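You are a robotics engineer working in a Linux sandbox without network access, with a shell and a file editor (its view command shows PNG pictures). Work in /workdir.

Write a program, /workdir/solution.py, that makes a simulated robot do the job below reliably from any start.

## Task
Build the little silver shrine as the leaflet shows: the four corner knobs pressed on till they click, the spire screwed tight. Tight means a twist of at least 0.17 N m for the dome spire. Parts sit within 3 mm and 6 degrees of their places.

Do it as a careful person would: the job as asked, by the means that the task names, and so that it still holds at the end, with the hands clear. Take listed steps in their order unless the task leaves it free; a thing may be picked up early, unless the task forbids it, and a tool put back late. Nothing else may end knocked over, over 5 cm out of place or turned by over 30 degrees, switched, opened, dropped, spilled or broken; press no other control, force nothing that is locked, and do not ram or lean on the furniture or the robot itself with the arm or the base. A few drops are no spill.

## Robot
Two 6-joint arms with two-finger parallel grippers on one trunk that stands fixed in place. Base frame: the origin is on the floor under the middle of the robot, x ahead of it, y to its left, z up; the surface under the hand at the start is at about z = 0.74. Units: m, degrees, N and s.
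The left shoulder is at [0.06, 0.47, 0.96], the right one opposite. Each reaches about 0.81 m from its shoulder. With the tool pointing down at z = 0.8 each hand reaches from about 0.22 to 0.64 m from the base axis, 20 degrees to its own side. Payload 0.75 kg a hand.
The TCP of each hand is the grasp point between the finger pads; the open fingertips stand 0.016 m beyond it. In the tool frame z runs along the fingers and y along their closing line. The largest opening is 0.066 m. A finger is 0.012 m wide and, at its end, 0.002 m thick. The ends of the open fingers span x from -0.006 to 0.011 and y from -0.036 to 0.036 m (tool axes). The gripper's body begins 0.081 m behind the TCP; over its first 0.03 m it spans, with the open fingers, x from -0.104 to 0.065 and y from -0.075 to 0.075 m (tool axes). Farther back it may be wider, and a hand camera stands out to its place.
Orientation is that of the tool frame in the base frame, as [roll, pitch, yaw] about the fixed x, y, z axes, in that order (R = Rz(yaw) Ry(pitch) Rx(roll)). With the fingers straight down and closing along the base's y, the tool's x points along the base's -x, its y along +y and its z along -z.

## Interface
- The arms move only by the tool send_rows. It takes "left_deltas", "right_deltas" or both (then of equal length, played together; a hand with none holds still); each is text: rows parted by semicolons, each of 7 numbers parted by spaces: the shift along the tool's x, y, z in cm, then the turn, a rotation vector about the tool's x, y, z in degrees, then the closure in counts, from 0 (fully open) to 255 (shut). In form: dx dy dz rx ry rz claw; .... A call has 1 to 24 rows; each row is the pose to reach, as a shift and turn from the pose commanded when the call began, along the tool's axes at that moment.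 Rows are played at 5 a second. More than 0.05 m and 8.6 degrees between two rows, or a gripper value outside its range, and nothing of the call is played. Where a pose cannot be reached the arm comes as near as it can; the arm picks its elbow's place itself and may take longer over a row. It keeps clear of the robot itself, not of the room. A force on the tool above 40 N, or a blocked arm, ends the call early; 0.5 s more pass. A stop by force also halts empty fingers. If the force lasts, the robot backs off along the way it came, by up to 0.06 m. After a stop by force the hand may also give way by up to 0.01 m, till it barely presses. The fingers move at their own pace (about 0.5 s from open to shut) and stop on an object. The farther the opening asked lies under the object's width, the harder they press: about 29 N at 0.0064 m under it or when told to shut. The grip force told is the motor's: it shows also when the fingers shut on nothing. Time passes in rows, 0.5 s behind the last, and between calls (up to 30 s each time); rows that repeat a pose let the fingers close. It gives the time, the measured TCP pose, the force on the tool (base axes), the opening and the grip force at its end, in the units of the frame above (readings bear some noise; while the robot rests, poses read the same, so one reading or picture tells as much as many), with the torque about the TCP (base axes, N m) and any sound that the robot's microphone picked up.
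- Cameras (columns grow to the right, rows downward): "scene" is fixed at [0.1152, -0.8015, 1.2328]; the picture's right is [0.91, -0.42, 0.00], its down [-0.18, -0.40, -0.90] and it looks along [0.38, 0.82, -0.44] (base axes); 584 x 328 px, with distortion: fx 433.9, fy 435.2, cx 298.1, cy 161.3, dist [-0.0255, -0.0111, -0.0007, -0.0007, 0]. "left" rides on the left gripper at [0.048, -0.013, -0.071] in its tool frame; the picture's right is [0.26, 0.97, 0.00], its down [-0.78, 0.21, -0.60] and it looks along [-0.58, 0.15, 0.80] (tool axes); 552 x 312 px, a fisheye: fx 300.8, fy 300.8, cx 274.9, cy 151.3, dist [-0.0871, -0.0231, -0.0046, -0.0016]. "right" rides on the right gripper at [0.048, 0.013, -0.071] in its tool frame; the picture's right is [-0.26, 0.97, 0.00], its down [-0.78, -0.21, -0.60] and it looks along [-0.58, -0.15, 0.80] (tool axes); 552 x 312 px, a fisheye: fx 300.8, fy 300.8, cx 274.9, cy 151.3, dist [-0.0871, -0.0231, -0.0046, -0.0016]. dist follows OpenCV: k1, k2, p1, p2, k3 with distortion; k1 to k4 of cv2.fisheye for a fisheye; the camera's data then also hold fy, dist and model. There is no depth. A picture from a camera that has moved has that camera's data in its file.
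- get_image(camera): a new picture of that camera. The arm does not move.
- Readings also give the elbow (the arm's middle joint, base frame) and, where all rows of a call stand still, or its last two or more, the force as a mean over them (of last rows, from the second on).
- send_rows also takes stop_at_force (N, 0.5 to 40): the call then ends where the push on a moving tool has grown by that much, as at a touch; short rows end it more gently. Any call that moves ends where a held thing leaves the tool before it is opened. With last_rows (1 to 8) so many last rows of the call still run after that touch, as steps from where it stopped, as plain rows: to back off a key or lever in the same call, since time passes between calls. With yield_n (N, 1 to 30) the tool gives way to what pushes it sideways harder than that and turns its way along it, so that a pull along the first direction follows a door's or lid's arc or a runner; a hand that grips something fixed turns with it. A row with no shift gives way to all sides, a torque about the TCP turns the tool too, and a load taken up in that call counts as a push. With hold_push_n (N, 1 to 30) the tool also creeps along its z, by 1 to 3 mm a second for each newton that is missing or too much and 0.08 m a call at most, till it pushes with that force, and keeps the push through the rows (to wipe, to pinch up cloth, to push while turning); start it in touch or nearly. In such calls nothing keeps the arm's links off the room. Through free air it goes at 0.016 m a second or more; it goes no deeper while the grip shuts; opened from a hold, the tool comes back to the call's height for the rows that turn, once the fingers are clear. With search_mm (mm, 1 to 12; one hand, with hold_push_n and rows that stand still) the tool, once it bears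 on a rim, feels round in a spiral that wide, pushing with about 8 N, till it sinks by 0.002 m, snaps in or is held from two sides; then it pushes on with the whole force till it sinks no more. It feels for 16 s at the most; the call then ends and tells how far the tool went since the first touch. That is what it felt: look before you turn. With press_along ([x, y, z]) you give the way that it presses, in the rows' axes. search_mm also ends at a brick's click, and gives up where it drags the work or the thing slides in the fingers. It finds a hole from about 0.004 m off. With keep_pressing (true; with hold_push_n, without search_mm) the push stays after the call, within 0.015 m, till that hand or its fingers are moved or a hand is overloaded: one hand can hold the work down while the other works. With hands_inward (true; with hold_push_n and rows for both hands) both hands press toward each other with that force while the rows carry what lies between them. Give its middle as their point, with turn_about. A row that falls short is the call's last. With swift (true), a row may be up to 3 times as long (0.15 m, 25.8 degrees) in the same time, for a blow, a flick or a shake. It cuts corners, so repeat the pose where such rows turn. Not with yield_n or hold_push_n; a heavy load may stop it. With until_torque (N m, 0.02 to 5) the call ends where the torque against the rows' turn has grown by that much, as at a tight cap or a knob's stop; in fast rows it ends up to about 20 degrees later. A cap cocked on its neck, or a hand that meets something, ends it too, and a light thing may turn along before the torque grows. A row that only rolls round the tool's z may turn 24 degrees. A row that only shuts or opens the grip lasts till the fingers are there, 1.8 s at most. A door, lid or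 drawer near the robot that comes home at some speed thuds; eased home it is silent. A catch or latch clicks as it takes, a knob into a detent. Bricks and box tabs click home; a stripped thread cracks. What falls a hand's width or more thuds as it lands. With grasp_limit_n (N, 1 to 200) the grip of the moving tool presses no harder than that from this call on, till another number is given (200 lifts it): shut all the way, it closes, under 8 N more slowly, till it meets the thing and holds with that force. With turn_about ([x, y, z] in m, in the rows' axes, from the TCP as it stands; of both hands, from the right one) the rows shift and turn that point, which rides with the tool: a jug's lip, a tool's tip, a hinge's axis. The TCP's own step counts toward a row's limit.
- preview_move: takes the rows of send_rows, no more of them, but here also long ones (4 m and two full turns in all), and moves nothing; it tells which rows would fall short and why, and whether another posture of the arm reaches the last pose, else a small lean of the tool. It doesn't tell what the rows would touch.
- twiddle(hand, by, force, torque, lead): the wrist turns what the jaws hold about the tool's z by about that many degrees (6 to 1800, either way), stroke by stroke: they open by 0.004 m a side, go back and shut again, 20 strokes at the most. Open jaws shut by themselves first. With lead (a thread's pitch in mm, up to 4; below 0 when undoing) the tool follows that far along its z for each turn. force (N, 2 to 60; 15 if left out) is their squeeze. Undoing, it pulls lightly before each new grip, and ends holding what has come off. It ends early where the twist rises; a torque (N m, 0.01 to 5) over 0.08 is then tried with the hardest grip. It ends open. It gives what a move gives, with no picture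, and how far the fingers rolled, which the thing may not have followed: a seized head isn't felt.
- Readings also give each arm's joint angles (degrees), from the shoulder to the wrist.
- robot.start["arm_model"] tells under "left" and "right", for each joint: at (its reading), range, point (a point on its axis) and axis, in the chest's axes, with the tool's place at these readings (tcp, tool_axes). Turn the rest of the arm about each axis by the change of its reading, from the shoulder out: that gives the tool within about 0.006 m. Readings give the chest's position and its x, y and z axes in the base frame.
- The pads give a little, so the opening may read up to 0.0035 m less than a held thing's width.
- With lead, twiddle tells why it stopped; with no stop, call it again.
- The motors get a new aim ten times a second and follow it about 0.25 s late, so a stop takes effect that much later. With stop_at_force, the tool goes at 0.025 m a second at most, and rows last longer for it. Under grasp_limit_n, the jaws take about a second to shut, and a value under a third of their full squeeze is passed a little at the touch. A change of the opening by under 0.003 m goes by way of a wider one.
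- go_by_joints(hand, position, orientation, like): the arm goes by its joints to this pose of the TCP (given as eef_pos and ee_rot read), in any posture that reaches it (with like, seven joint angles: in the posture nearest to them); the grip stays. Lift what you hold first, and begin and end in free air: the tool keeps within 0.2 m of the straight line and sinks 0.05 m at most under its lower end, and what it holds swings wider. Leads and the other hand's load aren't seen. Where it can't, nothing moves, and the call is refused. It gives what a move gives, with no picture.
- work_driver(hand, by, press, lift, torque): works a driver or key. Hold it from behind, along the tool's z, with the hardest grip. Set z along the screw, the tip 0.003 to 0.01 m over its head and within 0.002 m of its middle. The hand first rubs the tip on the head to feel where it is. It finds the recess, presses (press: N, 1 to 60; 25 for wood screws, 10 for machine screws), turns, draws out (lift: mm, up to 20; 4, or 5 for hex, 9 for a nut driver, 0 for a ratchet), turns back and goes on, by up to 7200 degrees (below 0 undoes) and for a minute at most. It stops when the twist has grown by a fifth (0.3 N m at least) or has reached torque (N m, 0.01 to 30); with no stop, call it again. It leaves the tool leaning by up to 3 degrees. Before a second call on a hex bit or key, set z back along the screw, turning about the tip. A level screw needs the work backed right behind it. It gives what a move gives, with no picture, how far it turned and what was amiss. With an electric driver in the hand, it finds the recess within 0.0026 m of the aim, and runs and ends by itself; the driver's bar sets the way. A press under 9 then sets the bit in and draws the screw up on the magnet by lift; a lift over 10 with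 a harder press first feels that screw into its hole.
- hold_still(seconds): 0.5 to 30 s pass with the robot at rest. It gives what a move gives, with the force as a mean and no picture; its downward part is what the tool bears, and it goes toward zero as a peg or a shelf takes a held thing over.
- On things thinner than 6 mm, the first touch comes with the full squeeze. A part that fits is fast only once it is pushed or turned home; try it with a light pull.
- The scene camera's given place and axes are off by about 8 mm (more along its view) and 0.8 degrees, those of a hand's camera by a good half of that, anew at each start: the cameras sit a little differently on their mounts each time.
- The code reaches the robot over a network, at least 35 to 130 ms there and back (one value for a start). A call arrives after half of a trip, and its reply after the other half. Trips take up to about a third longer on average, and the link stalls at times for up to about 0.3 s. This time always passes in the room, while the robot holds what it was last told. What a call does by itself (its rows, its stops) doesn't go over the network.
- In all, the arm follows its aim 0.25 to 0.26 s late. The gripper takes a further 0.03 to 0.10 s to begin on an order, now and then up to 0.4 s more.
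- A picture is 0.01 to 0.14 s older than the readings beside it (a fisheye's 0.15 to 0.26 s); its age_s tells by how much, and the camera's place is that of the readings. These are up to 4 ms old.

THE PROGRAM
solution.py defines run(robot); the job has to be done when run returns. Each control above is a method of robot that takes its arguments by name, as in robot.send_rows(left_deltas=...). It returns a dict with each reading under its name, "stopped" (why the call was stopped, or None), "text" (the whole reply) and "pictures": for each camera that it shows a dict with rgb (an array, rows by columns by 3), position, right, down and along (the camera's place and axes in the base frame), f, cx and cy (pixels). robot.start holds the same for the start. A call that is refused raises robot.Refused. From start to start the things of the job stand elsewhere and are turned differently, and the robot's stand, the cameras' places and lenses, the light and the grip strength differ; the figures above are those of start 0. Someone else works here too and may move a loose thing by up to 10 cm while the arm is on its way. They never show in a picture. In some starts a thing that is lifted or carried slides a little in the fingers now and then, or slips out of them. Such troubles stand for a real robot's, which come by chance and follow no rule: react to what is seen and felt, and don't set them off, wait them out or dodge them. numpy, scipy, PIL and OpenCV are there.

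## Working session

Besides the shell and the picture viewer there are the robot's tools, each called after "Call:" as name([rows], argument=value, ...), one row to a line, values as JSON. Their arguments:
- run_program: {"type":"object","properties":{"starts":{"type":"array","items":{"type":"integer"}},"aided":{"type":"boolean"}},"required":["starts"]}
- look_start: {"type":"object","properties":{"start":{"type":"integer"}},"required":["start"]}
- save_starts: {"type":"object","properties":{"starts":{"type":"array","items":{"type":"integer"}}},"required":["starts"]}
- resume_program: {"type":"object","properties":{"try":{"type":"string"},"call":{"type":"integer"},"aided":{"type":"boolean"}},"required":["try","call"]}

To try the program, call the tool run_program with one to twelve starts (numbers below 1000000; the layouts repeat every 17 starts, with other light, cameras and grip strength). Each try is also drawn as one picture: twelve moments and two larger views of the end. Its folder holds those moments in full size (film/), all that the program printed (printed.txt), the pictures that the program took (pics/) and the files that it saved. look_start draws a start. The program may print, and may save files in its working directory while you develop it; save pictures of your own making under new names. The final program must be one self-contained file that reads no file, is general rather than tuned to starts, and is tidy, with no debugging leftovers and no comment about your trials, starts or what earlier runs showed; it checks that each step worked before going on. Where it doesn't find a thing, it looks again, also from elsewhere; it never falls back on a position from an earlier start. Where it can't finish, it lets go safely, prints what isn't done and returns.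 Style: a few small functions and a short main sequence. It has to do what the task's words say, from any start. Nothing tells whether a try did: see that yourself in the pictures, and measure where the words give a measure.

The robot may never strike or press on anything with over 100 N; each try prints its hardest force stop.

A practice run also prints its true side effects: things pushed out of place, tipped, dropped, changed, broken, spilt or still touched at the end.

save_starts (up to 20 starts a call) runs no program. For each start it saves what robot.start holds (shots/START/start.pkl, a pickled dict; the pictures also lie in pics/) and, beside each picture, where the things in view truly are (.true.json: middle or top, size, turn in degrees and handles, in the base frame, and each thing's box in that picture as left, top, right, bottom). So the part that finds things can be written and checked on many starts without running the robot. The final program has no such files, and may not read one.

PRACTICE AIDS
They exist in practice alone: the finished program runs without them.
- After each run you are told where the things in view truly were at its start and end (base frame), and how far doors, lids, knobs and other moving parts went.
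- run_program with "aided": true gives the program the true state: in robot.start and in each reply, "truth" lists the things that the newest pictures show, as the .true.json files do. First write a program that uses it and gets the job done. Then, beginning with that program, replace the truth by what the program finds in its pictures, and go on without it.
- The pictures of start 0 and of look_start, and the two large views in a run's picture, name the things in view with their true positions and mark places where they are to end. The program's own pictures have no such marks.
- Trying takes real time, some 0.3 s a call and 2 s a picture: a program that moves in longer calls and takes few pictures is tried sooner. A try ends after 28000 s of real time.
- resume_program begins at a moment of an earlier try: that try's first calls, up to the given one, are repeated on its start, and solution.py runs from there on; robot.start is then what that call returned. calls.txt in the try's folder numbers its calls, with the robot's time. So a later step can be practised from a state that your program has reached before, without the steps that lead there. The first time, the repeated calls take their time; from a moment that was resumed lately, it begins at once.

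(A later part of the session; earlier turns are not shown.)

```bash
cd /workdir && cat src/k_handling.py src/l_main.py; cat hook.py
```

```text
# ---------------------------------------------------------------- handling

CLEAR = {"gold": 0.6, "silver": 0.35}


def see_loose(bench, part, picture):
    """Puts a loose part's pose right by a close picture, trying the like ways in which it may rest, and then all.

    Silver mirrors what is around it; so at last it is sought by its edges alone.
    """
    def fit_from(guess, reach):
        upright, lying = guess[2, 2] > 0.998, guess[2, 2] < 0.5
        turns = (1, 1, 3) if upright else (3, 3, 12) if lying else (8, 8, 3)
        fit = Fit(picture, kind.shape, guess, slack(6, 6, 2, *turns), reach, screens=bench.screens(part), shaded=True)
        return (fit.score + 0.05 * upright) * min(1, fit.seen / 0.4), fit.pose

    kind = part.kind
    others = [] if kind.holder else list(rests(bench, kind, part.middle))
    alike = [pose for pose in others
             if pose[:3, 2] @ part.pose[:3, 2] > 0.7 and (kind.round or abs(pose[:3, 0] @ part.pose[:3, 0]) > 0.995)]
    searches = [([part.pose] + alike, 20), ([part.pose] + others, 20)]
    if kind.shape.colour == "silver":
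        steps = [0 * Z, *ring(3 * MM, 0, corners=6), *ring(6 * MM, 0, corners=10)]
        searches.append(([shift(step) @ pose for pose in [part.pose] + alike for step in steps], 0))
    for guesses, reach in searches:
        score, pose = max((fit_from(guess, reach) for guess in guesses), key=lambda entry: entry[0])
        if score > max(CLEAR[kind.shape.colour], 0.45 if reach else 0.5):
            part.pose = pose
            return
    raise Trouble(f"the {kind.name} is not where it was")


def by_beads(picture, roof, screens):
    """The roof's pose near a guess at which the gold beads round its edge lie on the picture's yellow spots."""
    logs = np.log(picture.rgb + np.float32(6))
    fine, coarse = (cv2.GaussianBlur(logs[..., 0] - logs[..., 2], (0, 0), blur) for blur in (1, 3))
    spots, view = (fine - coarse).clip(-0.1, 0.1) * picture.free, inverse(picture.pose)
    beads = BEADS[~hidden(screens, picture.pose[:3, 3], apply(roof, BEADS))]
    if not len(beads):
        return roof
    steps = np.stack(np.meshgrid(*[np.arange(-7, 7.1, 0.5)] * 2, 0), -1).reshape(-1, 1, 3)
    poses = [nudge(roof, np.r_[rise * MM * Z, yaw * DEG * Z]) for yaw in np.linspace(-1.5, 1.5, 5) for rise in (-2, 0, 2)]
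    scores = np.array([sample(spots, picture.project(apply(view, apply(pose, beads) + steps * MM))).sum(1)
                       for pose in poses]) - 0.01 * length(steps[:, 0]) ** 2
    pose, step = np.unravel_index(scores.argmax(), scores.shape)
    return shift(steps[step, 0] * MM) @ poses[pose]


def see_base(bench, base, picture, again=False):
    """Puts the pose of the shrine or of a holder right by a picture, if it is in view."""
    guess, spreads, reach = ((base.pose, slack(1, 1, 1, 0.4, 0.4, 0.6), 0) if again else
                             (righted(base.pose), slack(4, 4, 2, 0.7, 0.7, 2), 12))
    screens = bench.screens(base)
    fit = Fit(picture, base.kind.shape, guess, spreads, reach, screens=screens)
    if base.kind is ROOF and fit.score < 0.85:
        beaded = Fit(picture, ROOF.shape, by_beads(picture, righted(base.pose), screens), slack(1, 1, 2, 0.7, 0.7, 0.7),
                     spreads=(2, 1.3, 1.1), screens=screens)
        fit = beaded if beaded.score > fit.score - 0.1 else fit
    if fit.seen > 0.08 and fit.score > 0.3:
        bench.update(base, fit.pose)
    elif fit.seen > 0.2:
        raise Trouble(f"the {base.kind.name} is not where it was")


def see_held(arm, picture):
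    """Finds how the part sits in the fingers, where it may have slid or swung; gives the share of its edges found."""
    def fit_from(guess, *spreads, **options):
        covariance = slack(*spreads, about=pads, pose=guess)
        return Fit(picture, kind.shape, guess, covariance, camera=arm.mount, shaded=True, **options)

    def shifted_fits():
        if kind.flat:
            return [fit_from(arm.hold @ shift(aside * MM * X), 1.5, 0.7, 1.5, 0.7, 0.7, 1) for aside in range(-10, 11, 2)]
        down = -arm.tool[2, :3] * [1, 0, 1]
        return [fit_from(shift(pads + slip * MM * down) @ turn(swing * DEG * Y) @ shift(-pads) @ arm.hold,
                         3, 1, 3, 1.5, 6, 2, reach=10, spreads=(6, 4, 3, 2, 1.3, 1.1))
                for slip, swing in [(slip, 0) for slip in range(-4, 13, 4)] + [(0, side * swing) for side in (-1, 1) for swing in (10, 25, 45)]]

    kind, pads = arm.load.kind, arm.grasp.pads
    best = fit_from(arm.hold, 1.5, 0.7, 1.5, 0.7, 2, 1)
    if best.score < (0.7 if kind.flat else 0.6):
        shifted = max(shifted_fits(), key=lambda fit: fit.score)
        best = shifted if shifted.score > best.score + 0.15 else best
    if best.score > 0.42:
        arm.hold = best.pose
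    arm.load.pose = arm.tool @ arm.hold
    return best.score


def straddle(arm, part, grasp):
    """Brings the open fingers down on both sides of a part; gives how far above their place they stay.

    They come on the shoulder's arc. Where a finger lands on something, they go aside and straight down.
    """
    def height():
        return apply(arm.tool, grasp.pads)[2] - place[2]

    goal = part.pose @ grasp.entry
    place = apply(goal, grasp.pads)
    arm.slide(backed(goal, 0.02), raised(goal, 0.008))
    arm.line_up(grasp.pads, place)
    arm.dip(grasp.pads, place[2] + 4 * MM)
    arm.play([arm.aim] * 3)
    arm.dip(grasp.pads, place[2] - 2 * MM * part.lying)
    arm.lean(0)
    onward = unit((place - apply(arm.tool, grasp.pads)) * [1, 1, 0])
    for beyond in (0, 2.5 * MM):
        if height() > 4 * MM:
            arm.slide(shift(beyond * onward + (height() + 2 * MM) * Z) @ goal)
            arm.feel_down(height())
            arm.lean(0)
    return height()


def shut(arm, grasp):
    arm.set_opening(0)
    if not grasp.fits(arm.opening):
        raise Trouble(f"the fingers missed the {grasp.kind.name}")


def take_hold(arm, part, grasp):
    if straddle(arm, part, grasp) > 5 * MM and not part.lying:
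        raise Trouble(f"something is in the way of the fingers at the {part.kind.name}")
    shut(arm, grasp)
    miss = apply(inverse(arm.tool) @ part.pose, grasp.point) - grasp.pads
    arm.load, arm.grasp, arm.hold = part, grasp, shift(miss * [1, 0, 1]) @ inverse(grasp.tool)


def lift(arm):
    """Raises the held part clear of its holder or of the ground."""
    part, height = arm.load, arm.load.at[2] + 0.018
    for _ in range(4):
        arm.lean(0)
        if arm.joints_for(arm.tool)[2] < 55 * DEG:
            arm.heave(arm.hold[:3, 3], 0.016)
        else:
            arm.slide(raised(arm.tool, 0.024), pace=0.006)
        if not arm.grasp.fits(arm.opening):
            raise Trouble(f"the {part.kind.name} slipped out")
        if part.at[2] > height:
            return
    arm.load = None
    raise Trouble(f"the {part.kind.name} is stuck")


def pick(bench, move):
    """Lifts a part, unless it turns out to lie otherwise than the move was planned for."""
    arm, part, believed = move.arm, move.part, move.part.pose
    arm.preset(move.grasp.wide)
    travel(bench, arm, backed(part.pose @ move.grasp.entry, HOVER))
    see_loose(bench, part, arm.look())
    change = step_to(believed, part.pose)
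    if length(change[:3]) > 8 * MM or length(change[3:]) > 8 * DEG:
        return False
    take_hold(arm, part, move.grasp)
    lift(arm)
    if see_held(arm, arm.look()) < 0.5 and part.kind.flat:
        stand(bench, arm)
    return True


def best_spin(bench, arm, part, grasp, goal):
    """The part's handiest spin at the goal, as it sits in the fingers or else as it was meant to."""
    for tool in (inverse(arm.hold), grasp.tool) if arm.load else (grasp.tool,):
        costs = put_costs(bench, arm, Grasp(part.kind, tool, grasp.pads), goal, bench.others(part))
        costs = costs if part.kind.round else costs[::12]
        if costs.min() < np.inf:
            return SPINS[costs.argmin() * 24 // len(costs)]
    raise Trouble(f"there is no room to set the {part.kind.name} down")


def stand(bench, arm):
    """Rests the held plate's tab on the board and eases the grip for a moment, which sets it upright in the fingers."""
    part, grasp, points = arm.load, arm.grasp, bench.others(arm.load)
    goal = min(map(Goal, free_spots(bench, part, SPINS[:12:2])), default=None,
               key=lambda goal: put_costs(bench, arm, grasp, goal, points).min())
    if goal is None:
        raise Trouble("there is no free spot on the board")
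    tool = goal.pose @ best_spin(bench, arm, part, grasp, goal) @ inverse(arm.hold)
    travel(bench, arm, raised(tool, 0.035))
    arm.slide(raised(tool, 0.016))
    arm.dip(arm.hold[:3, 3], TRAY_TOP - 8 * MM)
    arm.lean(0)
    level = part.pose @ turn(np.arctan2(*part.pose[2, [0, 2]]) * Y)
    arm.set_opening(part.kind.width + 4 * MM)
    arm.dip(grasp.pads, TRAY_TOP + part.kind.grip_height)
    arm.lean(0)
    arm.set_opening(0)
    foot = apply(inverse(arm.tool), level[:3, 3] * [1, 1, 0] + TRAY_TOP * Z) * [1, 0, 1]
    arm.hold = shift(foot) @ turn(turn_of(inverse(arm.tool) @ level @ inverse(arm.hold)) * Y) @ shift(-arm.hold[:3, 3]) @ arm.hold
    lift(arm)
    see_held(arm, arm.look())


def release(bench, arm):
    """Opens the fingers as far as there is room, and draws them back."""
    part, grasp = arm.load, arm.grasp
    arm.load = None
    arm.lean(0 if part.kind is KNOB else 1.5, grasp.pads)
    roomy = bench.gaps(arm.tool, grasp.wide, bench.others(part))[0].min() > 2 * MM
    arm.set_opening(grasp.wide if roomy else grasp.ajar)
    arm.slide(backed(arm.tool, 0.025), arm.within_reach(backed(arm.tool, HOVER)))


def put_down(bench, arm, pose):
    """Stands the held part on the board."""
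    part = arm.load
    travel(bench, arm, raised(pose @ inverse(arm.hold), 0.03))
    see_held(arm, arm.look())
    goal = pose @ inverse(arm.hold)
    arm.slide(raised(goal, 0.005))
    arm.dip(arm.grasp.pads, apply(goal, arm.grasp.pads)[2] - MM)
    arm.lean(3, arm.grasp.pads)
    pose = shift((part.at - pose[:3, 3]) * [1, 1, 0]) @ pose
    release(bench, arm)
    part.pose = pose


def sink(arm, seat, feelers):
    """Lowers the held part to its seat, touching down a little aside where it does not go in; tells whether it got there.

    A part that touches down too early has slid in the fingers.
    """
    def gap():
        return arm.load.at[2] - seat[2, 3]

    kind = arm.load.kind
    for aside in feelers:
        entry, foot = shift(aside + kind.depth * Z) @ seat, arm.hold[:3, 3]
        if gap() < kind.depth + 4 * MM:
            arm.slide(raised(entry, 6 * MM) @ inverse(arm.hold), pace=0.004)
        arm.line_up(foot, entry[:3, 3])
        arm.dip(foot, entry[2, 3] - 4 * MM)
        before = np.inf
        while 2 * MM < gap() < before - 5 * MM:
            before = gap()
            arm.feel_down(before - MM)
        if gap() < min(kind.depth / 2, (3.5 if kind is ROOF else 5) * MM):
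            arm.lean(5, foot)
            return length(arm.load.at - seat[:3, 3]) < 7 * MM
        if gap() > kind.depth + 2 * MM:
            arm.load.pose = raised(arm.load.pose, kind.depth - gap())
            arm.hold = inverse(arm.tool) @ arm.load.pose
    return False


def click(arm, snaps):
    """Presses the held knob, harder and harder, till more than so many snaps have been heard; tells whether they were."""
    for force in (8, 12):
        if arm.sounds.count("snap") == snaps:
            arm.lean(force, arm.hold[:3, 3])
    return arm.sounds.count("snap") > snaps


def set_in(bench, arm, base, place):
    """Fits the held part to its place on the shrine or on a holder."""
    def above(height):
        return raised(base.pose @ place, kind.depth + height) @ inverse(arm.hold)

    kind, snaps = arm.load.kind, arm.sounds.count("snap")
    for radius in (1.8, 2.4, 3.2):
        travel(bench, arm, above(0.025))
        for height in (0.009, None):
            picture = arm.look()
            if not kind.flat:
                see_held(arm, picture)
            see_base(bench, base, picture, again=not height)
            if height:
                arm.slide(above(height))
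        feelers = np.vstack([0 * Z, ring(radius * MM, 0, corners=6)[[0, 3, 1, 4, 2, 5]]])
        if sink(arm, base.pose @ place, feelers) and (kind is not KNOB or click(arm, snaps)):
            return
        arm.slide(raised(arm.tool, above(0.006)[2, 3] - arm.tool[2, 3]), arm.within_reach(above(0.025)), pace=0.005)
        if kind.flat:
            stand(bench, arm)
    raise Trouble(f"the {kind.name} would not go in")


def see_built(bench, part, picture):
    """The pose at which a picture shows a part of the shrine, if it does."""
    see_base(bench, bench.top, picture)
    fit = Fit(picture, part.kind.shape, part.pose, slack(2, 2, 1.5, 1.5, 1.5, 2), 10, screens=bench.screens(part), shaded=True)
    return fit.pose if fit.score > CLEAR[part.kind.shape.colour] and fit.seen > 0.2 else None


def check_seated(bench, arm, part):
    """Makes sure that a part stands in its place on the shrine, from other sides too if need be."""
    if all(see_built(bench, part, picture) is None for picture in chain([arm.look()], circle(bench, arm, part.middle))):
        bench.parts.remove(part)
        raise Trouble(f"the {part.kind.name} is not in its place")


def carry_out(bench, move):
    """Takes a part to its goal: a place on the shrine, a holder or a spot on the board."""
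    arm, part, goal = move.arm, move.part, move.goal
    base = goal.base
    place = goal.pose if base is None else inverse(base.pose) @ goal.pose
    if part.kind is ROOF and base:
        spin = best_spin(bench, arm, part, move.grasp, goal)
        travel(bench, arm, raised(goal.pose @ spin @ move.grasp.tool, ROOF.depth + 0.01))
        see_base(bench, base, arm.look())
    if not pick(bench, move):
        return
    place = place @ best_spin(bench, arm, part, move.grasp, goal)
    if base is None:
        return put_down(bench, arm, place)
    set_in(bench, arm, base, place)
    release(bench, arm)
    part.pose = base.pose @ place
    if base.place is not None:
        part.place = base.place @ place
        check_seated(bench, arm, part)


def draw_near(bench):
    """Drags the plinth by its centre pin to where the hand can reach the top of the shrine."""
    plinth, place = bench.plinth, CENTRE_PIN.places[0]
    move = plan_drag(bench, Part(CENTRE_PIN, plinth.pose @ place))
    if move is not NO_MOVE:
        arm, grasp = move.arm, move.grasp
        arm.preset(grasp.wide)
        travel(bench, arm, backed(move.part.pose @ grasp.entry, HOVER))
        see_base(bench, plinth, arm.look())
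        move.part.pose = plinth.pose @ place
        take_hold(arm, move.part, grasp)
        arm.slide(shift((move.goal.pose[:3, 3] - move.part.at) * [1, 1, 0]) @ arm.tool, pace=0.006)
        bench.update(plinth, shift((move.part.at - apply(plinth.pose, place[:3, 3])) * [1, 1, 0]) @ plinth.pose)
        release(bench, arm)
        plinth.pose = sight_plinth([*circle(bench, arm, plinth.middle)], [plinth.pose])[0]
< truncated lines 332-377 >
...it = Fit(arm.look(), SPIRE.shape, righted(spire.pose), slack(3, 3, 2, 0.5, 0.5, 1), 15, shaded=True)
        if fit.score < 0.5:
            raise Trouble("the spire is not on its stud")
        places.append(fit.pose[:3, 3])
    spire.pose = shift((np.mean(places, 0) - spire.at) * [1, 1, 0]) @ righted(spire.pose)
    q = arm.joints_for(spire.pose @ tool)
    return Grasp(SPIRE, inverse(spire.pose) @ arm.true_pose(q + (-STROKE - q[5]) * ROLL), pads)


def tighten(arm):
    """Turns the held spire on in small steps, till its twist at rest has stayed high enough; tells whether it has."""
    excess = 0
    while arm.q[5] < STROKE:
        arm.play([arm.aim + (1 if arm.twist > 0.7 * TIGHT else 2.5) * DEG * ROLL] * 3)
        excess = max(0, excess + arm.twist - WRIST_FRICTION - TIGHT)
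        if excess > 0.2:
            return True
    return False


def screw_tight(bench):
    """Runs the spire down in strokes of the last joint till it stops, then tightens it.

    Off the spire's axis the hand would sway the shrine; too low, it would rub on the dome and feel a false twist.
    """
    def miss():
        return apply(arm.tool, grasp.pads) - apply(spire.pose, grasp.point)

    arm, spire = bench.builder, bench.built(SPIRE)[0]
    grasp, seated = centre_on_spire(bench, arm, spire), False
    for _ in range(16):
        for _ in range(3):
            arm.take_aim()
            if length(miss()[:2]) < 1.2 * MM and -3 * MM < miss()[2] < 1.5 * MM:
                break
            straddle(arm, spire, grasp)
        centred = arm.q
        shut(arm, grasp)
        arm.lean(9 if seated else 2, q=centred)
        if seated:
            bench.tight = tighten(arm)
        else:
            seated = bool(roll(arm, STROKE, 8 * DEG, until_torque=0.08))
        arm.lean(0, q=np.where(SHOULDER + ROLL, arm.q, centred))
        arm.set_opening(grasp.wide)
        if bench.tight:
            break
        roll(arm, -STROKE, 20 * DEG)
    arm.set_opening(FULL_OPENING)
    arm.slide(backed(arm.tool, 0.02), arm.within_reach(backed(arm.tool, 0.06)))
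    if not bench.tight:
        raise Trouble("the spire would not get tight")


# --------------------------------------------------------------------- job

def build(bench):
    """Goes through the leaflet's steps that are still open."""
    if not bench.built(SEAT) and bench.builder.distance(bench.plinth.at) > FARTHEST_PLINTH:
        draw_near(bench)
    for kind in LEAFLET:
        for _ in range(6 * len(kind.places)):
            if bench.open_places(kind):
                carry_out(bench, next_move(bench, kind))
        if bench.open_places(kind):
            raise Trouble(f"the {kind.name} was not fitted")
        click_knobs(bench)
    if not bench.tight:
        screw_tight(bench)
    click_knobs(bench)


def let_go(bench, arm):
    """Frees a hand after a trouble: what it still holds is set down, and it backs away."""
    part = arm.load
    if part and part.place is None and arm.grasp.fits(arm.opening):
        arm.slide(arm.within_reach(raised(arm.tool, 0.025)))
        for goal in resting_places(bench, part):
            with suppress(Trouble):
                spin = best_spin(bench, arm, part, arm.grasp, goal)
                if goal.base is None:
                    return put_down(bench, arm, goal.pose @ spin)
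                set_in(bench, arm, goal.base, spin)
                return release(bench, arm)
    arm.load = None
    arm.set_opening(arm.opening + 0.012)
    arm.slide(arm.within_reach(backed(arm.tool, HOVER)))


def run(robot):
    bench = Bench(robot)
    for _ in range(8):
        try:
            take_stock(bench)
            build(bench)
            break
        except (Trouble, robot.Refused) as trouble:
            print("Trouble:", trouble)
            for arm in list(bench.unparked):
                with suppress(Trouble, robot.Refused):
                    let_go(bench, arm)
    for arm in bench.arms:
        with suppress(Trouble, robot.Refused):
            park(bench, arm)
    missing = [kind.name for kind in LEAFLET if len(bench.built(kind)) < len(kind.places)]
    missing += ["clicking the knobs"] * (bench.clicked() < 4) + ["tightening the spire"] * (not bench.tight)
    print("Not done: " + ", ".join(missing) if missing else "The shrine is built.")

# ---- development only
import pickle, time, sys, traceback, functools
np.set_printoptions(precision=2, suppress=True, linewidth=220)
LOG = []; DEV = open('dev.txt', 'w'); U6 = np.repeat([MM, DEG], 3); STATE = dict(truth=[], t=0, n=0, quiet=0)
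KINDS = {k.name.split()[-1]: k for k in LARGEST_FIRST}
SHAPES = {id(k.shape): k.name for k in LARGEST_FIRST + [RING_HOLDER, PANEL.holder, RAILING.holder]}
def say(*a): print('[%d]' % STATE['n'], *a, file=DEV, flush=True)
def vec(T): return np.r_[T[:3,3]/MM, turn_of(T)/DEG]
def extra(r): return [l for l in r['text'].split('\n') if l and not l.startswith(('left_','right_','chest','time_s','left j','right j','truth','stops so far','stopped in'))]
def tag(name, **kw): LOG.append(dict(call='tag', name=name, n=STATE['n'], **kw))
def slim(r, n):
    r = dict(r); r['pictures'] = {k: dict(v) for k, v in r.get('pictures', {}).items()}
    for k, v in r['pictures'].items(): cv2.imwrite('p%04d_%s.png' % (n, k), np.asarray(v.pop('rgb'), np.uint8)[..., ::-1])
    return r
class Tap:
    def __init__(s, robot): s.robot = robot; s.start = robot.start; s.Refused = robot.Refused; LOG.append(dict(call='start', n=0, reply=slim(robot.start, 0)))
    def __getattr__(s, name):
        def call(**kw):
            STATE['n'] += 1; n = STATE['n']
            r = getattr(s.robot, name)(**kw); LOG.append(dict(call=name, n=n, args=kw, reply=slim(r, n)))
            if 'truth' in r and name == 'get_image': STATE['truth'] = r['truth']
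            if 'time_s' in r: STATE['t'] = r['time_s']; STATE['reply'] = r
            e = extra(r)
            if name != 'get_image' and (e or r.get('stopped')): say('      #', name, r.get('stopped'), e)
            return r
        return call
def force(arm): return np.array(STATE['reply'][arm.side + '_contact_force'])
def twist(arm): return np.array(STATE['reply'][arm.side + '_wrist_torque'])
def true_of(kind, near):
    T = [t for t in STATE['truth'] if KINDS.get(t['name'].split()[-1]) is kind]
    if T: t = min(T, key=lambda t: length(np.array(t['centre']) - near)); return 'TRUE %s y%s t%s' % (t['centre'], t['yaw'], t['tilt'])
    return ''
def wrap(name, before=None, after=None, owner=None):
    f = getattr(owner, name) if owner else globals()[name]
    @functools.wraps(f)
    def g(*a, **k):
        c = before(*a, **k) if before else None; t = time.process_time()
        try: r = f(*a, **k)
        except Exception as e:
            if not getattr(e, 'said', 0): say('!! in', name, repr(e)); e.said = 1; isinstance(e, Trouble) or say(traceback.format_exc())
            raise
        STATE['dt'] = time.process_time() - t
        if after: after(r, c, *a, **k)
        return r
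    setattr(owner, name, g) if owner else globals().__setitem__(name, g)
def _looked(p, c, self):
    LOG[-1].update(side=self.side, q=self.q, opening=self.opening, offsets=self.offsets, base=self.base_error, mount=self.mount); p.n = STATE['n']
wrap('look', after=_looked, owner=Arm)
_Fit = Fit
class Fit(_Fit):
    def __init__(s, picture, shape, guess, *a, **k):
        _Fit.__init__(s, picture, shape, guess, *a, **k); who = sys._getframe(1).f_code.co_name
        if who not in ('<listcomp>', 'sight_plinth', 'edges_shown'):
            tag('fit', who=who, kind=SHAPES.get(id(shape)), guess=guess, pose=s.pose, pic=getattr(picture, 'n', 0), score=s.score, seen=s.seen)
            say('    %s %s %.2f %.2f' % (who, SHAPES.get(id(shape)), s.score, s.seen), step_to(guess, s.pose)/U6)
def snapshot(bench):
    key = lambda k: [PANEL.holder, RAILING.holder, RING_HOLDER].index(k)
    return dict(n=STATE['n'], parts=[(p.kind.name, p.pose, p.place) for p in bench.parts], holders=[(key(h.kind), h.pose) for h in bench.holders], board=bench.board, easel=bench.easel, ends=bench.easel_ends, surveys=bench.surveys,
                unparked=[a.side for a in bench.unparked], arms=[(a.shoulder, a.offsets, a.base_error, a.mount, a.claw, a.aim, a.sounds) for a in bench.arms])
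def checkpoint(bench, label): tag('checkpoint', label=label, state=snapshot(bench))
def _stock(r, c, bench):
    say('STOCK t=%.0f cpu %.0f' % (STATE['t'], STATE['dt']), len(bench.parts), 'board', bench.board.ravel()/MM, 'easel', bench.easel*[1, 1000], bench.easel_ends/MM)
    for a in bench.arms: say('  ', a.side, a.offsets/DEG, a.base_error/MM, step_to(nominal_mount(a.sign), a.mount)/U6)
    for p in bench.parts: say('  ', p.kind.name, apply(p.pose, (p.kind.low + p.kind.high)/2).round(3).tolist(), 'tilt %.0f yaw %.0f' % (np.arccos(p.pose[2,2].clip(-1, 1))/DEG, np.arctan2(p.pose[1,0], p.pose[0,0])/DEG), 'built' if p.place is not None else '')
class Enough(Exception): pass
def _before_stock(b):
    STATE['stocks'] = STATE.get('stocks', 0) + 1; checkpoint(b, 'stock')
    if STATE['stocks'] > MOST_STOCKS: raise Enough()
    tag('survey')
MOST_STOCKS = 3
wrap('take_stock', before=_before_stock, after=_stock)
wrap('sight_plinth', after=lambda r, c, *a: say('  plinth', vec(r[0]), np.array([f.score for p, f in r[1]])))
def _move(bench, m):
    checkpoint(bench, m.part.kind.name); T = m.part.pose @ m.grasp.tool
    say('== %s %s %s from' % (m.part.kind.name, m.arm.side, 'down' if m.goal.base is None else 'onto ' + m.goal.base.kind.name), (m.part.at/MM).round(), 'to', (m.goal.pose[:3,3]/MM).round(), 'cost %.1f skew %.0f lean %.0f/%.0f t=%.0f cpu %.0f' % (m.cost, m.grasp.skew/DEG, np.arccos(-m.grasp.tool[2,2])/DEG, np.arccos(min(1, -T[2,2]))/DEG, STATE['t'], STATE['dt']))
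wrap('next_move'); wrap('carry_out', before=_move); wrap('set_in'); wrap('pick'); wrap('see_base'); wrap('best_spin'); wrap('click_knobs')
wrap('see_loose', after=lambda r, c, b, part, p: say('  loose', apply(part.pose, (part.kind.low + part.kind.high)/2).round(3).tolist(), true_of(part.kind, part.at)))
wrap('see_held', after=lambda r, c, arm, p: say('  held at', apply(arm.hold, arm.grasp.point)/MM, 'open %.1f' % (arm.opening/MM)))
wrap('take_hold', before=lambda arm, part, g: part.pose @ g.entry, after=lambda r, c, arm, part, g: say('  shut %.1f' % (arm.opening/MM), step_to(c, arm.tool)/U6, force(arm)))
def _gap(name):
    def f(r, c, arm, *a, **k):
        if 'seat' in STATE and arm.load: say('    ' + name, (arm.load.at - STATE['seat'][:3,3])/MM, turn_of(arm.load.pose @ inverse(STATE['seat']))/DEG, force(arm))
    return f
for _n in ('line_up', 'dip', 'slide', 'feel_down', 'lean'): wrap(_n, after=_gap(_n), owner=Arm)
def _sink(arm, seat, f): STATE['seat'] = seat; _gap('start')(0, 0, arm)
wrap('sink', before=_sink, after=lambda r, c, arm, seat, f: say('  sink', r))
wrap('release', before=lambda b, a: STATE.pop('seat', 0)); wrap('let_go', before=lambda b, a: (STATE.pop('seat', 0), say('LET GO')))
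wrap('check_seated', after=lambda r, c, b, arm, part: say('  seated', apply(part.pose, (part.kind.low + part.kind.high)/2).round(3).tolist(), true_of(part.kind, part.at), true_of(PLINTH, part.at)))
wrap('screw_tight', before=lambda b: (checkpoint(b, 'screw'), say('== screw t=%.0f' % STATE['t'])))
def _measure(r, c, b):
    def yaw(k): return [t['yaw'] for t in STATE['reply'].get('truth', []) if k in t['name']][:1]
    if not MEASURE: return
    arm = b.builder; spire, grasp = STATE['screw']; say('== measure')
    for _ in range(3):
        straddle(arm, spire, grasp); m = apply(arm.tool, grasp.pads) - apply(spire.pose, grasp.point)
        if length(m[:2]) < 1.2*MM and -3*MM < m[2] < 1.5*MM: break
    arm.set_opening(0); arm.lean(9); q0 = arm.q[5]
    for k in range(14):
        arm.play([arm.aim + 1.0 * DEG * ROLL] * 3)
        say('  step %d q5 %.1f lag %.2f tz %.2f Fz %.1f' % (k, (arm.q[5] - q0) / DEG, (arm.aim - arm.q)[5] / DEG, twist(arm)[2], force(arm)[2]), yaw('spire'), yaw('roof'))
        if twist(arm)[2] > .3: break
    arm.lean(0); arm.set_opening(FULL_OPENING); arm.slide(backed(arm.tool, 0.02), arm.within_reach(backed(arm.tool, 0.06)))
MEASURE = False
wrap('centre_on_spire', after=lambda r, c, b, arm, spire: STATE.update(screw=(spire, r)))
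wrap('screw_tight', after=_measure)
wrap('straddle', after=lambda r, c, arm, part, g: say('  straddled', (apply(arm.tool, g.pads) - apply(part.pose @ g.entry, g.pads))/MM))
wrap('tighten', before=lambda arm: len(LOG), after=lambda r, c, arm: say('  tighten', r, '%.1f' % (arm.q[5]/DEG), arm.tool[:3,3]/MM, ' '.join('%.0f' % (100 * l['reply'][arm.side + '_wrist_torque'][2]) for l in LOG[c:] if 'reply' in l)))
wrap('roll', after=lambda r, c, arm, *a, **k: say('  roll', '%.1f' % (arm.q[5]/DEG), arm.tool[:3,3]/MM, force(arm), twist(arm), 'open %.1f' % (arm.opening/MM), k))
wrap('draw_near', before=lambda b: say('== drag', vec(b.plinth.pose)), after=lambda r, c, b: say('  dragged', vec(b.plinth.pose), b.builder.distance(b.plinth.at), true_of(PLINTH, b.plinth.at)))
wrap('lift', before=lambda arm: arm.load.pose, after=lambda r, c, arm: say('  lifted', step_to(c, arm.load.pose)/U6))
wrap('heave', before=lambda arm, *a: arm.load.pose, after=lambda r, c, arm, *a: say('  heave', step_to(c, arm.load.pose)/U6, force(arm), 'open %.1f' % (arm.opening/MM)), owner=Arm)
wrap('stand', before=lambda b, a: (STATE.pop('seat', 0), say('== stand')), after=lambda r, c, b, a: say('  stood', apply(a.load.pose, (a.load.kind.low + a.load.kind.high)/2).round(3).tolist(), np.arccos(a.load.pose[2,2])/DEG, true_of(a.load.kind, a.load.at)))
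wrap('press_again', before=lambda b, p: say('== regrip', p.kind.name))
_plan_way = plan_way
def plan_way(bench, arm, goal):
    try: return _plan_way(bench, arm, goal)
    except Trouble:
        say('!! no way'); tag('noway', state=snapshot(bench), side=arm.side, q=arm.q, hold=arm.hold, load=arm.load and bench.parts.index(arm.load), goal=goal, opening=arm.opening); raise
def restore(bench, st):
    bench.parts = [Part(KINDS[n.split()[-1]], np.array(p), None if pl is None else np.array(pl)) for n, p, pl in st['parts']]
    bench.holders = [Part([PANEL.holder, RAILING.holder, RING_HOLDER][k], np.array(p)) for k, p in st['holders']]
    bench.board, bench.easel, bench.surveys = np.array(st['board']), np.array(st['easel']), st['surveys']; bench.unparked = [a for a in bench.arms if a.side in st['unparked']]
    bench.easel_ends = np.array(st.get('ends', [-.6, .3]))
    for a, (sh, off, be, mo, claw, aim, sounds) in zip(bench.arms, st['arms']):
        a.shoulder, a.offsets, a.base_error, a.mount, a.claw, a.aim, a.sounds = np.array(sh), np.array(off), np.array(be), np.array(mo), claw, None if aim is None else np.array(aim), sounds
_run = run
def run(robot):
    t = time.process_time()
    try: _run(Tap(robot))
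    except Enough: print('dev stop')
    finally:
        print('cpu', round(time.process_time() - t), 'calls', STATE['n'], 't', STATE['t']); say('END t=%.0f' % STATE['t']); pickle.dump(LOG, open('log.pkl', 'wb'))
```

```bash
cd /workdir && sed -n 325,385p src/k_handling.py; cat ed.py c10.py w2.py dry.py
```

```text
        see_base(bench, plinth, arm.look())
        move.part.pose = plinth.pose @ place
        take_hold(arm, move.part, grasp)
        arm.slide(shift((move.goal.pose[:3, 3] - move.part.at) * [1, 1, 0]) @ arm.tool, pace=0.006)
        bench.update(plinth, shift((move.part.at - apply(plinth.pose, place[:3, 3])) * [1, 1, 0]) @ plinth.pose)
        release(bench, arm)
        plinth.pose = sight_plinth([*circle(bench, arm, plinth.middle)], [plinth.pose])[0]


def press_again(bench, knob):
    """Takes hold of a knob on its pin and presses it."""
    arm = bench.builder
    move = plan_move(bench, arm, knob, [Goal(knob.pose)], bench.others(knob), KNOB.lean)
    if move is NO_MOVE:
        raise Trouble("a corner knob cannot be reached")
    arm.preset(move.grasp.wide)
    travel(bench, arm, backed(knob.pose @ move.grasp.tool, 0.025))
    seen, snaps = see_built(bench, knob, arm.look()), arm.sounds.count("snap")
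    take_hold(arm, Part(KNOB, knob.pose if seen is None else seen, knob.place), move.grasp)
    click(arm, snaps)
    release(bench, arm)


def click_knobs(bench):
    """Presses the knobs once more, in turn, while any has popped off again."""
    knobs = bench.built(KNOB)
    for knob in knobs * 2:
        if bench.clicked() < len(knobs):
            press_again(bench, knob)
    if bench.clicked() < len(knobs):
        raise Trouble("a corner knob would not click")


def roll(arm, angle, pace, **options):
    """Turns the last joint alone to an angle, by pace a row; tells why it was stopped, if it was."""
    if arm.aim is None:
        arm.take_aim()
    turns = np.linspace(0, angle - arm.aim[5], int(abs(angle - arm.aim[5]) / pace) + 2)[1:]
    return arm.send([arm.aim + by * ROLL for by in turns], **options)


def centre_on_spire(bench, arm, spire):
    """A grasp whose turning axis is the spire's, found from two opposite views; the hand ends above it."""
    pads = 10 * MM * Z
    tool = shift(SPIRE.grip_height * Z) @ turn(np.pi * Y) @ shift(-pads)
    q = arm.joints_for(righted(spire.pose) @ tool)
    arm.preset(Grasp(SPIRE, tool, pads).wide)
    travel(bench, arm, backed(arm.true_pose(q + (STROKE - q[5]) * ROLL), 0.02))
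    places = []
    for angle in (STROKE, -STROKE):
        roll(arm, angle, 20 * DEG)
        arm.play([arm.aim])
        fit = Fit(arm.look(), SPIRE.shape, righted(spire.pose), slack(3, 3, 2, 0.5, 0.5, 1), 15, shaded=True)
        if fit.score < 0.5:
            raise Trouble("the spire is not on its stud")
        places.append(fit.pose[:3, 3])
    spire.pose = shift((np.mean(places, 0) - spire.at) * [1, 1, 0]) @ righted(spire.pose)
    q = arm.joints_for(spire.pose @ tool)
    return Grasp(SPIRE, inverse(spire.pose) @ arm.true_pose(q + (-STROKE - q[5]) * ROLL), pads)


import os;os.chdir('/workdir')
def sub(f,a,b,n=1):
    f=f if '.' in f else [os.path.join('src',x) for x in os.listdir('src') if x.startswith(f+'_')][0]
    s=open(f).read();assert a in s,(f,a);open(f,'w').write(s.replace(a,b) if n==0 else s.replace(a,b,n))
def between(f,a,b,new):
    f=f if '.' in f else [os.path.join('src',x) for x in os.listdir('src') if x.startswith(f+'_')][0]
    s=open(f).read();i=s.index(a);j=s.index(b,i+1) if b else len(s);open(f,'w').write(s[:i]+new+s[j:])
from dev import *
import sys
R=Run(sys.argv[1]);arm=R.arms['right']
for l in R.L:
    if l['call']=='send_rows' and int(sys.argv[2])<=l['n']<=int(sys.argv[3]):
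        r=l['reply'];arm.note(r);T=r['truth'];g=lambda k:[(t['yaw'],t['centre']) for t in T if t['name'].split()[-1]==k][:1]
        print(l['n'],'q5 %.1f'%(arm.q[5]/DEG),(arm.tool[:3,3]/MM).round(1),r['right_contact_force'],r['right_wrist_torque'][2],'o %.1f'%(arm.opening/MM),g('spire'),[y for y,c in g('roof')],[y for y,c in g('plinth')],r.get('heard') or '')
import sys,pickle,glob,numpy as np
for run in sorted(sum([glob.glob(f'runs/{a}*/log.pkl') for a in sys.argv[1:]],[])):
    L=pickle.load(open(run,'rb'));on=False;last=None;tot=0;out=[];pops=0
    for l in L:
        if l['call']=='tag':
            if l.get('label')=='screw':on=True
            continue
        if not on:continue
        r=l['reply'];S=[t for t in r.get('truth',[]) if 'spire' in t['name']];R=[t for t in r.get('truth',[]) if 'roof' in t['name']]
        if not S:continue
        y=S[0]['yaw']-(R[0]['yaw'] if R else 0)*0;q=r.get('right_joint angles',[0])[-1]
        if last is not None:
            d=-(y-last[0]);dq=(q-last[1]) if r.get('right_gripper_width',1)<.03 and l['call']!='get_image' else 0
            tot+=(d-dq+180)%360-180+dq
        if l['call']!='get_image':last=(y,q)
        elif last:last=(y,last[1])
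        if 'until_torque' in l.get('args',{}):
            out.append('%d%s/%d(%.2f,%.0f,z%.0f)'%(tot,'*' if r['stopped'] else '',round(S[0]['centre'][2]*1000)-900,r['right_wrist_torque'][2],r['right_contact_force'][2],r['right_eef_pos'][2]*1000-900))
    if out:print(run.split('/')[1],' '.join(out))
# kinematic dry run of the planner with true places: no physics, no vision
import sys,pickle,numpy as np,os,time
N=int(sys.argv[1]);os.makedirs('/tmp/d%d'%N,exist_ok=True);os.chdir('/tmp/d%d'%N)
sys.path.insert(0,'/workdir');import solution as S
from dev import truth
class R:
    class Refused(Exception):pass
    def __init__(s,n):
        s.start=pickle.load(open(f'/workdir/shots/{n}/start.pkl','rb'));s.r={k:v for k,v in s.start.items() if k not in('pictures',)};s.P={};s.t=0
        s.A={h:S.Arm(s,h) for h in('left','right')};s.P={h:a.forward(a.q) for h,a in s.A.items()};s.Q={h:a.q for h,a in s.A.items()};s.heard=None
    def settle(s,h):
        a=s.A[h];aim=a.backward(s.P[h]);sag,fr=a.bands(s.Q[h]);s.Q[h]=np.clip(s.Q[h],aim+sag-fr,aim+sag+fr)
    def out(s):
        for h in s.P:
            P=s.A[h].forward(s.Q[h]);s.r[h+'_eef_pos']=P[:3,3].tolist();s.r[h+'_ee_rot']=S.Rotation.from_matrix(P[:3,:3]).as_euler('xyz',degrees=True).tolist()
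        s.t+=.7;h,s.heard=s.heard,None;return dict(s.r,text='',stopped=None,time_s=s.t,heard=h)
    def go_by_joints(s,hand,position,orientation,like=None):
        P=S.shift(position);P[:3,:3]=S.Rotation.from_euler('xyz',orientation,degrees=True).as_matrix();s.P[hand]=P;s.settle(hand);return s.out()
    def send_rows(s,**kw):
        for h in s.P:
            if h+'_deltas' in kw:
                rows=np.array([r.split() for r in kw[h+'_deltas'].split(';')],float);assert len(rows)<=24;P0=prev=s.P[h];s.t+=.2*len(rows)
                for r in rows:
                    P=P0@S.shift(r[:3]/100)@S.turn(r[3:6]*S.DEG);e=S.step_to(prev,P);assert S.length(e[:3])<.05 and S.length(e[3:])<(24 if S.length(e[:3])<1e-5 else 8.6)*S.DEG,e;prev=P
                    if s.A[h].room(P)<-.08:print('LIMIT',S.STATE['n'],h,s.A[h].backward(P)/S.DEG)
                    s.P[h]=P;s.settle(h)
                s.r[h+'_gripper_width']=.0661*(1-r[6]/255) if r[6]<255 else W[0]-.001
        o=s.out()
        if 'until_torque' in kw:o['stopped']='twist'
        return o
    def get_image(s,camera):return dict(pictures={},text='')
W=[0]
class F:
    def __init__(s,p,shape,guess,*a,**k):s.pose,s.score,s.seen=guess,.9,1
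S.Fit=F;S.Arm.look=lambda a:None;S.see_loose=lambda *a:None;_p=S.straddle
def pk(a,part,g):W[0]=part.kind.width;return _p(a,part,g)
S.straddle=pk
def clk(a,c):a.sounds+=' snap';return True
S.click=clk;_l=S.Arm.lean;S.Arm.lean=lambda a,f,*r,**k:_l(a,0,*r,**k)
def stock(b):
    if b.parts:raise SystemExit('second stock')
    for t in truth(N):
        k=S.KINDS[t['name'].split()[-1]]
        P=S.shift(t['centre'])@S.turn(t['yaw']*S.DEG*S.Z)@S.turn(t['tilt']*S.DEG*S.Y)@S.shift(-t['size'][2]/2*S.Z)
        if k is S.PLINTH:P=P@S.shift([0,.009,0])
        b.parts.append(S.Part(k,P,np.eye(4) if k is S.PLINTH else None))
    c=np.mean([p.at[:2] for p in b.loose(S.PILLAR)],0)+[.055,.17];b.board=np.array([c-[.16,.32],c+[.16,.32]]);b.easel=np.array([0,max(c[0]+.185,max(p.at[0] for p in b.parts)+.03)])
    b.holders=[S.Part(p.kind.holder,p.pose) for p in b.parts if p.kind.holder]
    b.surveys=0
    for a in b.arms:S.survey(b,a);list(S.circle(b,a,b.plinth.at+.02*S.Z))
S.take_stock=stock;S.sight_plinth=lambda p,g:(g[0],[])
r=R(N);S.run(r)
```

```bash
cd /workdir && export OMP_NUM_THREADS=1; ls runs | grep ^021; for r in runs/021*; do echo "== $r"; grep -a -E "tighten|== screw|pop|END" $r/dev.txt | cut -c1-330; done; cat dev.py | head -60
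```

```text
021_start30
021_start36
021_start39
021_start40
021_start41
021_start46
021_start48
021_start50
021_start52
021_start55
== runs/021_start30
[716] == screw t=1098
[845]   tighten True -70.3 [ 418.33 -162.48  958.12] 7 13 12 14 13 13 14 18 18 20 18 24 25 23 30 25
[850] END t=1336
== runs/021_start36
[957] END t=1502
== runs/021_start39
[736] == screw t=1139
[868]       # send_rows None ['heard: pop']
[869]       # send_rows None ['heard: pop']
[872]       # send_rows None ['heard: pop']
[874]       # send_rows None ['heard: pop']
[889]   tighten True -30.2 [ 392.53 -176.79  953.84] 13 14 10 10 13 17 16 12 10 5 3 -4 3 10 18 12 18 20 19 21 19 22 21 21 19 26 30 22 22 21 22 21 16 16 15 18 14 15 16 20 23 23 24 31 28
[965] END t=1500
== runs/021_start40
[918] == screw t=1433
[1101]   tighten True -55.9 [ 467.59 -187.02  956.2 ] 22 19 24 15 21 20 19 20 21 19 20 17 17 11 11 14 -1 10 19 21 20 22 25 29 25 28
[1106] END t=1709
== runs/021_start41
[740] == screw t=1104
[859]   tighten True -55.1 [ 371.01 -229.59  954.84] 10 9 6 8 12 11 14 19 17 14 19 16 20 15 19 21 14 13 25 23 21 24 26 24 30
[864] END t=1304
== runs/021_start46
[946] END t=1442
== runs/021_start48
[951] == screw t=1573
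[1168]   tighten True -25.3 [ 489.41 -180.38  950.02] 14 12 18 12 14 16 14 13 15 17 15 16 11 18 14 15 12 10 9 9 8 3 -6 6 11 17 17 17 17 17 17 20 17 18 21 22 22 20 23 23 27 22 18 23 21 22 26 23 22
[1173] END t=1896
== runs/021_start50
[759] == screw t=1121
[893]   tighten True -42.9 [ 398.61 -171.41  951.3 ] 17 13 18 15 13 21 23 15 17 21 21 18 20 19 17 16 18 15 13 12 13 19 8 11 9 3 1 9 19 20 21 23 22 26 28 32
[898] END t=1351
== runs/021_start52
[754] == screw t=1149
[903]   tighten True -62.6 [ 401.57 -233.21  956.11] -1 8 10 10 17 14 17 20 23 20 18 24 18 26 23 24 24 27 28
[908] END t=1412
== runs/021_start55
[736] == screw t=1104
[804] == screw t=1204
[874] == screw t=1314
[886] END t=1337
from lib import *
import pickle,json,glob,time
np.set_printoptions(precision=2,suppress=True,linewidth=200)
def fake(side,start=0):
    class R: pass
    R.start=pickle.load(open(f'/workdir/shots/{start%17}/start.pkl','rb'));return Arm(R,side)
def overlay(pic,items,sc=3,pad=15,camera=None,full=False,text='',**kw):
    cam=pic.pose if camera is None else camera
    T=[Trace(pic,cam,s,p,**kw) for s,p in items];A=np.vstack([t.pixels for t in T]+[np.zeros((0,2))])
    if full or not len(A):x0,y0,x1,y1=0,0,552,312
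    else:x0,y0=np.maximum(A.min(0)-pad,0).astype(int);x1,y1=(A.max(0)+pad).astype(int)
    im=cv2.resize(pic.rgb[y0:y1,x0:x1,::-1].astype(np.uint8),None,fx=sc,fy=sc,interpolation=cv2.INTER_CUBIC)
    for t in T:
        for u,o in zip(t.pixels,t.outline):cv2.circle(im,tuple(((u-[x0,y0]+.5)*sc*4-2).astype(int)),3,(255,0,255) if o else (255,128,0),-1,cv2.LINE_AA,2)
    if text:cv2.putText(im,text,(3,14),0,.5,(0,255,255),1)
    return im
def sheet(ims,cols,f='/workdir/v/a.png'):
    h=max(i.shape[0] for i in ims);w=max(i.shape[1] for i in ims);rows=(len(ims)+cols-1)//cols
    M=np.zeros((rows*h,cols*w,3),np.uint8)
    for k,i in enumerate(ims): M[k//cols*h:k//cols*h+i.shape[0],k%cols*w:k%cols*w+i.shape[1]]=i
    cv2.imwrite(f,M)
def truth(start):
    th={}
    for c in ['scene','left','right']:
        for t in json.load(open(f'/workdir/shots/{start%17}/pics/000_{c}.true.json'))['things']: th[(t['name'],tuple(t['centre']))]=t
    return [th[k] for k in sorted(th)]
def oldpic(arm,p):
    arm.q=arm.backward(np.block([[p['tcp'][1],p['tcp'][0][:,None]],[0,0,0,1]]));arm.opening=p['w'];return Picture(p,arm)
def vec(T):return np.r_[T[:3,3]/MM,turn_of(T)/DEG]
class Run:
    def __init__(s,name):
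        s.dir=glob.glob(f'/workdir/runs/{name}')[0];s.L=pickle.load(open(s.dir+'/log.pkl','rb'));s.start=s.L[0]['reply'];s.arms={h:Arm(s,h) for h in('right','left')}
        s.P={l['n']:l for l in s.L if l['call']=='get_image' and 'side' in l};s.final()
    def final(s):
        for l in s.P.values():a=s.arms[l['side']];a.offsets,a.base_error,a.mount=l['offsets'],l['base'],l['mount']
    def pic(s,n):
        l=s.P[n];a=s.arms[l['side']];a.q,a.opening=l['q'],l['opening'];d=dict(l['reply']['pictures'][l['side']]);d['rgb']=cv2.imread(s.dir+'/p%04d_%s.png'%(n,l['side']))[...,::-1];p=Picture(d,a);p.n=n;return p
    def tagged(s):
        out=[];t=None
        for l in s.L:
            if l['call']=='tag':t=l;out.append((l,[]))
            elif l['call']=='get_image' and out:out[-1][1].append(l['n'])
        return out
KINDS={'plinth':PLINTH,'seat':SEAT,'panel':PANEL,'railing':RAILING,'pillar':PILLAR,'roof':ROOF,'knob':KNOB,'dome':DOME,'spire':SPIRE}
def true_bench(N,upto=None):
    class R: pass
    R.start=pickle.load(open(f'/workdir/shots/{N%17}/start.pkl','rb'));b=Bench(R)
    for t in truth(N):
        k=KINDS[t['name'].split()[-1]];P=shift(t['centre'])@turn(t['yaw']*DEG*Z)@turn(t['tilt']*DEG*Y)@shift(-t['size'][2]/2*Z)
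        if k is PLINTH:P=P@shift([0,.009,0])
        b.parts.append(Part(k,P,np.eye(4) if k is PLINTH else None))
    c=np.mean([p.at[:2] for p in b.loose(PILLAR)],0)+[.055,.17];b.board=np.array([c-[.16,.32],c+[.16,.32]]);b.easel=np.array([0,max(c[0]+.185,max(p.at[0] for p in b.parts)+.03)])
    b.holders=[Part(p.kind.holder,p.pose) for p in b.parts if p.kind.holder]
    for k in LEAFLET[:LEAFLET.index(upto)] if upto else ():
        for p,pl in zip(b.loose(k),k.places):p.place=pl;p.pose=b.plinth.pose@pl
    return b
def why(b,arm,tool,opening,points,rise,level=0):
    g,h=b.gaps(tool,opening,points,level)
    return 'tilt %.0f room %.0f %.0f %.0f gap %.1f(easel %.0f robot %.0f) h %.1f cost %.1f'%(np.arccos(-tool[2,2].clip(-1,1))/DEG,arm.room(tool)/DEG,arm.room(raised(tool,rise))/DEG,arm.room(backed(tool,.025))/DEG,g.min()/MM,g[-2*(len(FINGER_CORNERS)*2+len(HAND_CORNERS)):-(len(FINGER_CORNERS)*2+len(HAND_CORNERS))].min()/MM,g[-(len(FINGER_CORNERS)*2+len(HAND_CORNERS)):].min()/MM,h/MM,pose_cost(b,arm,tool,opening,points,rise,level))
```

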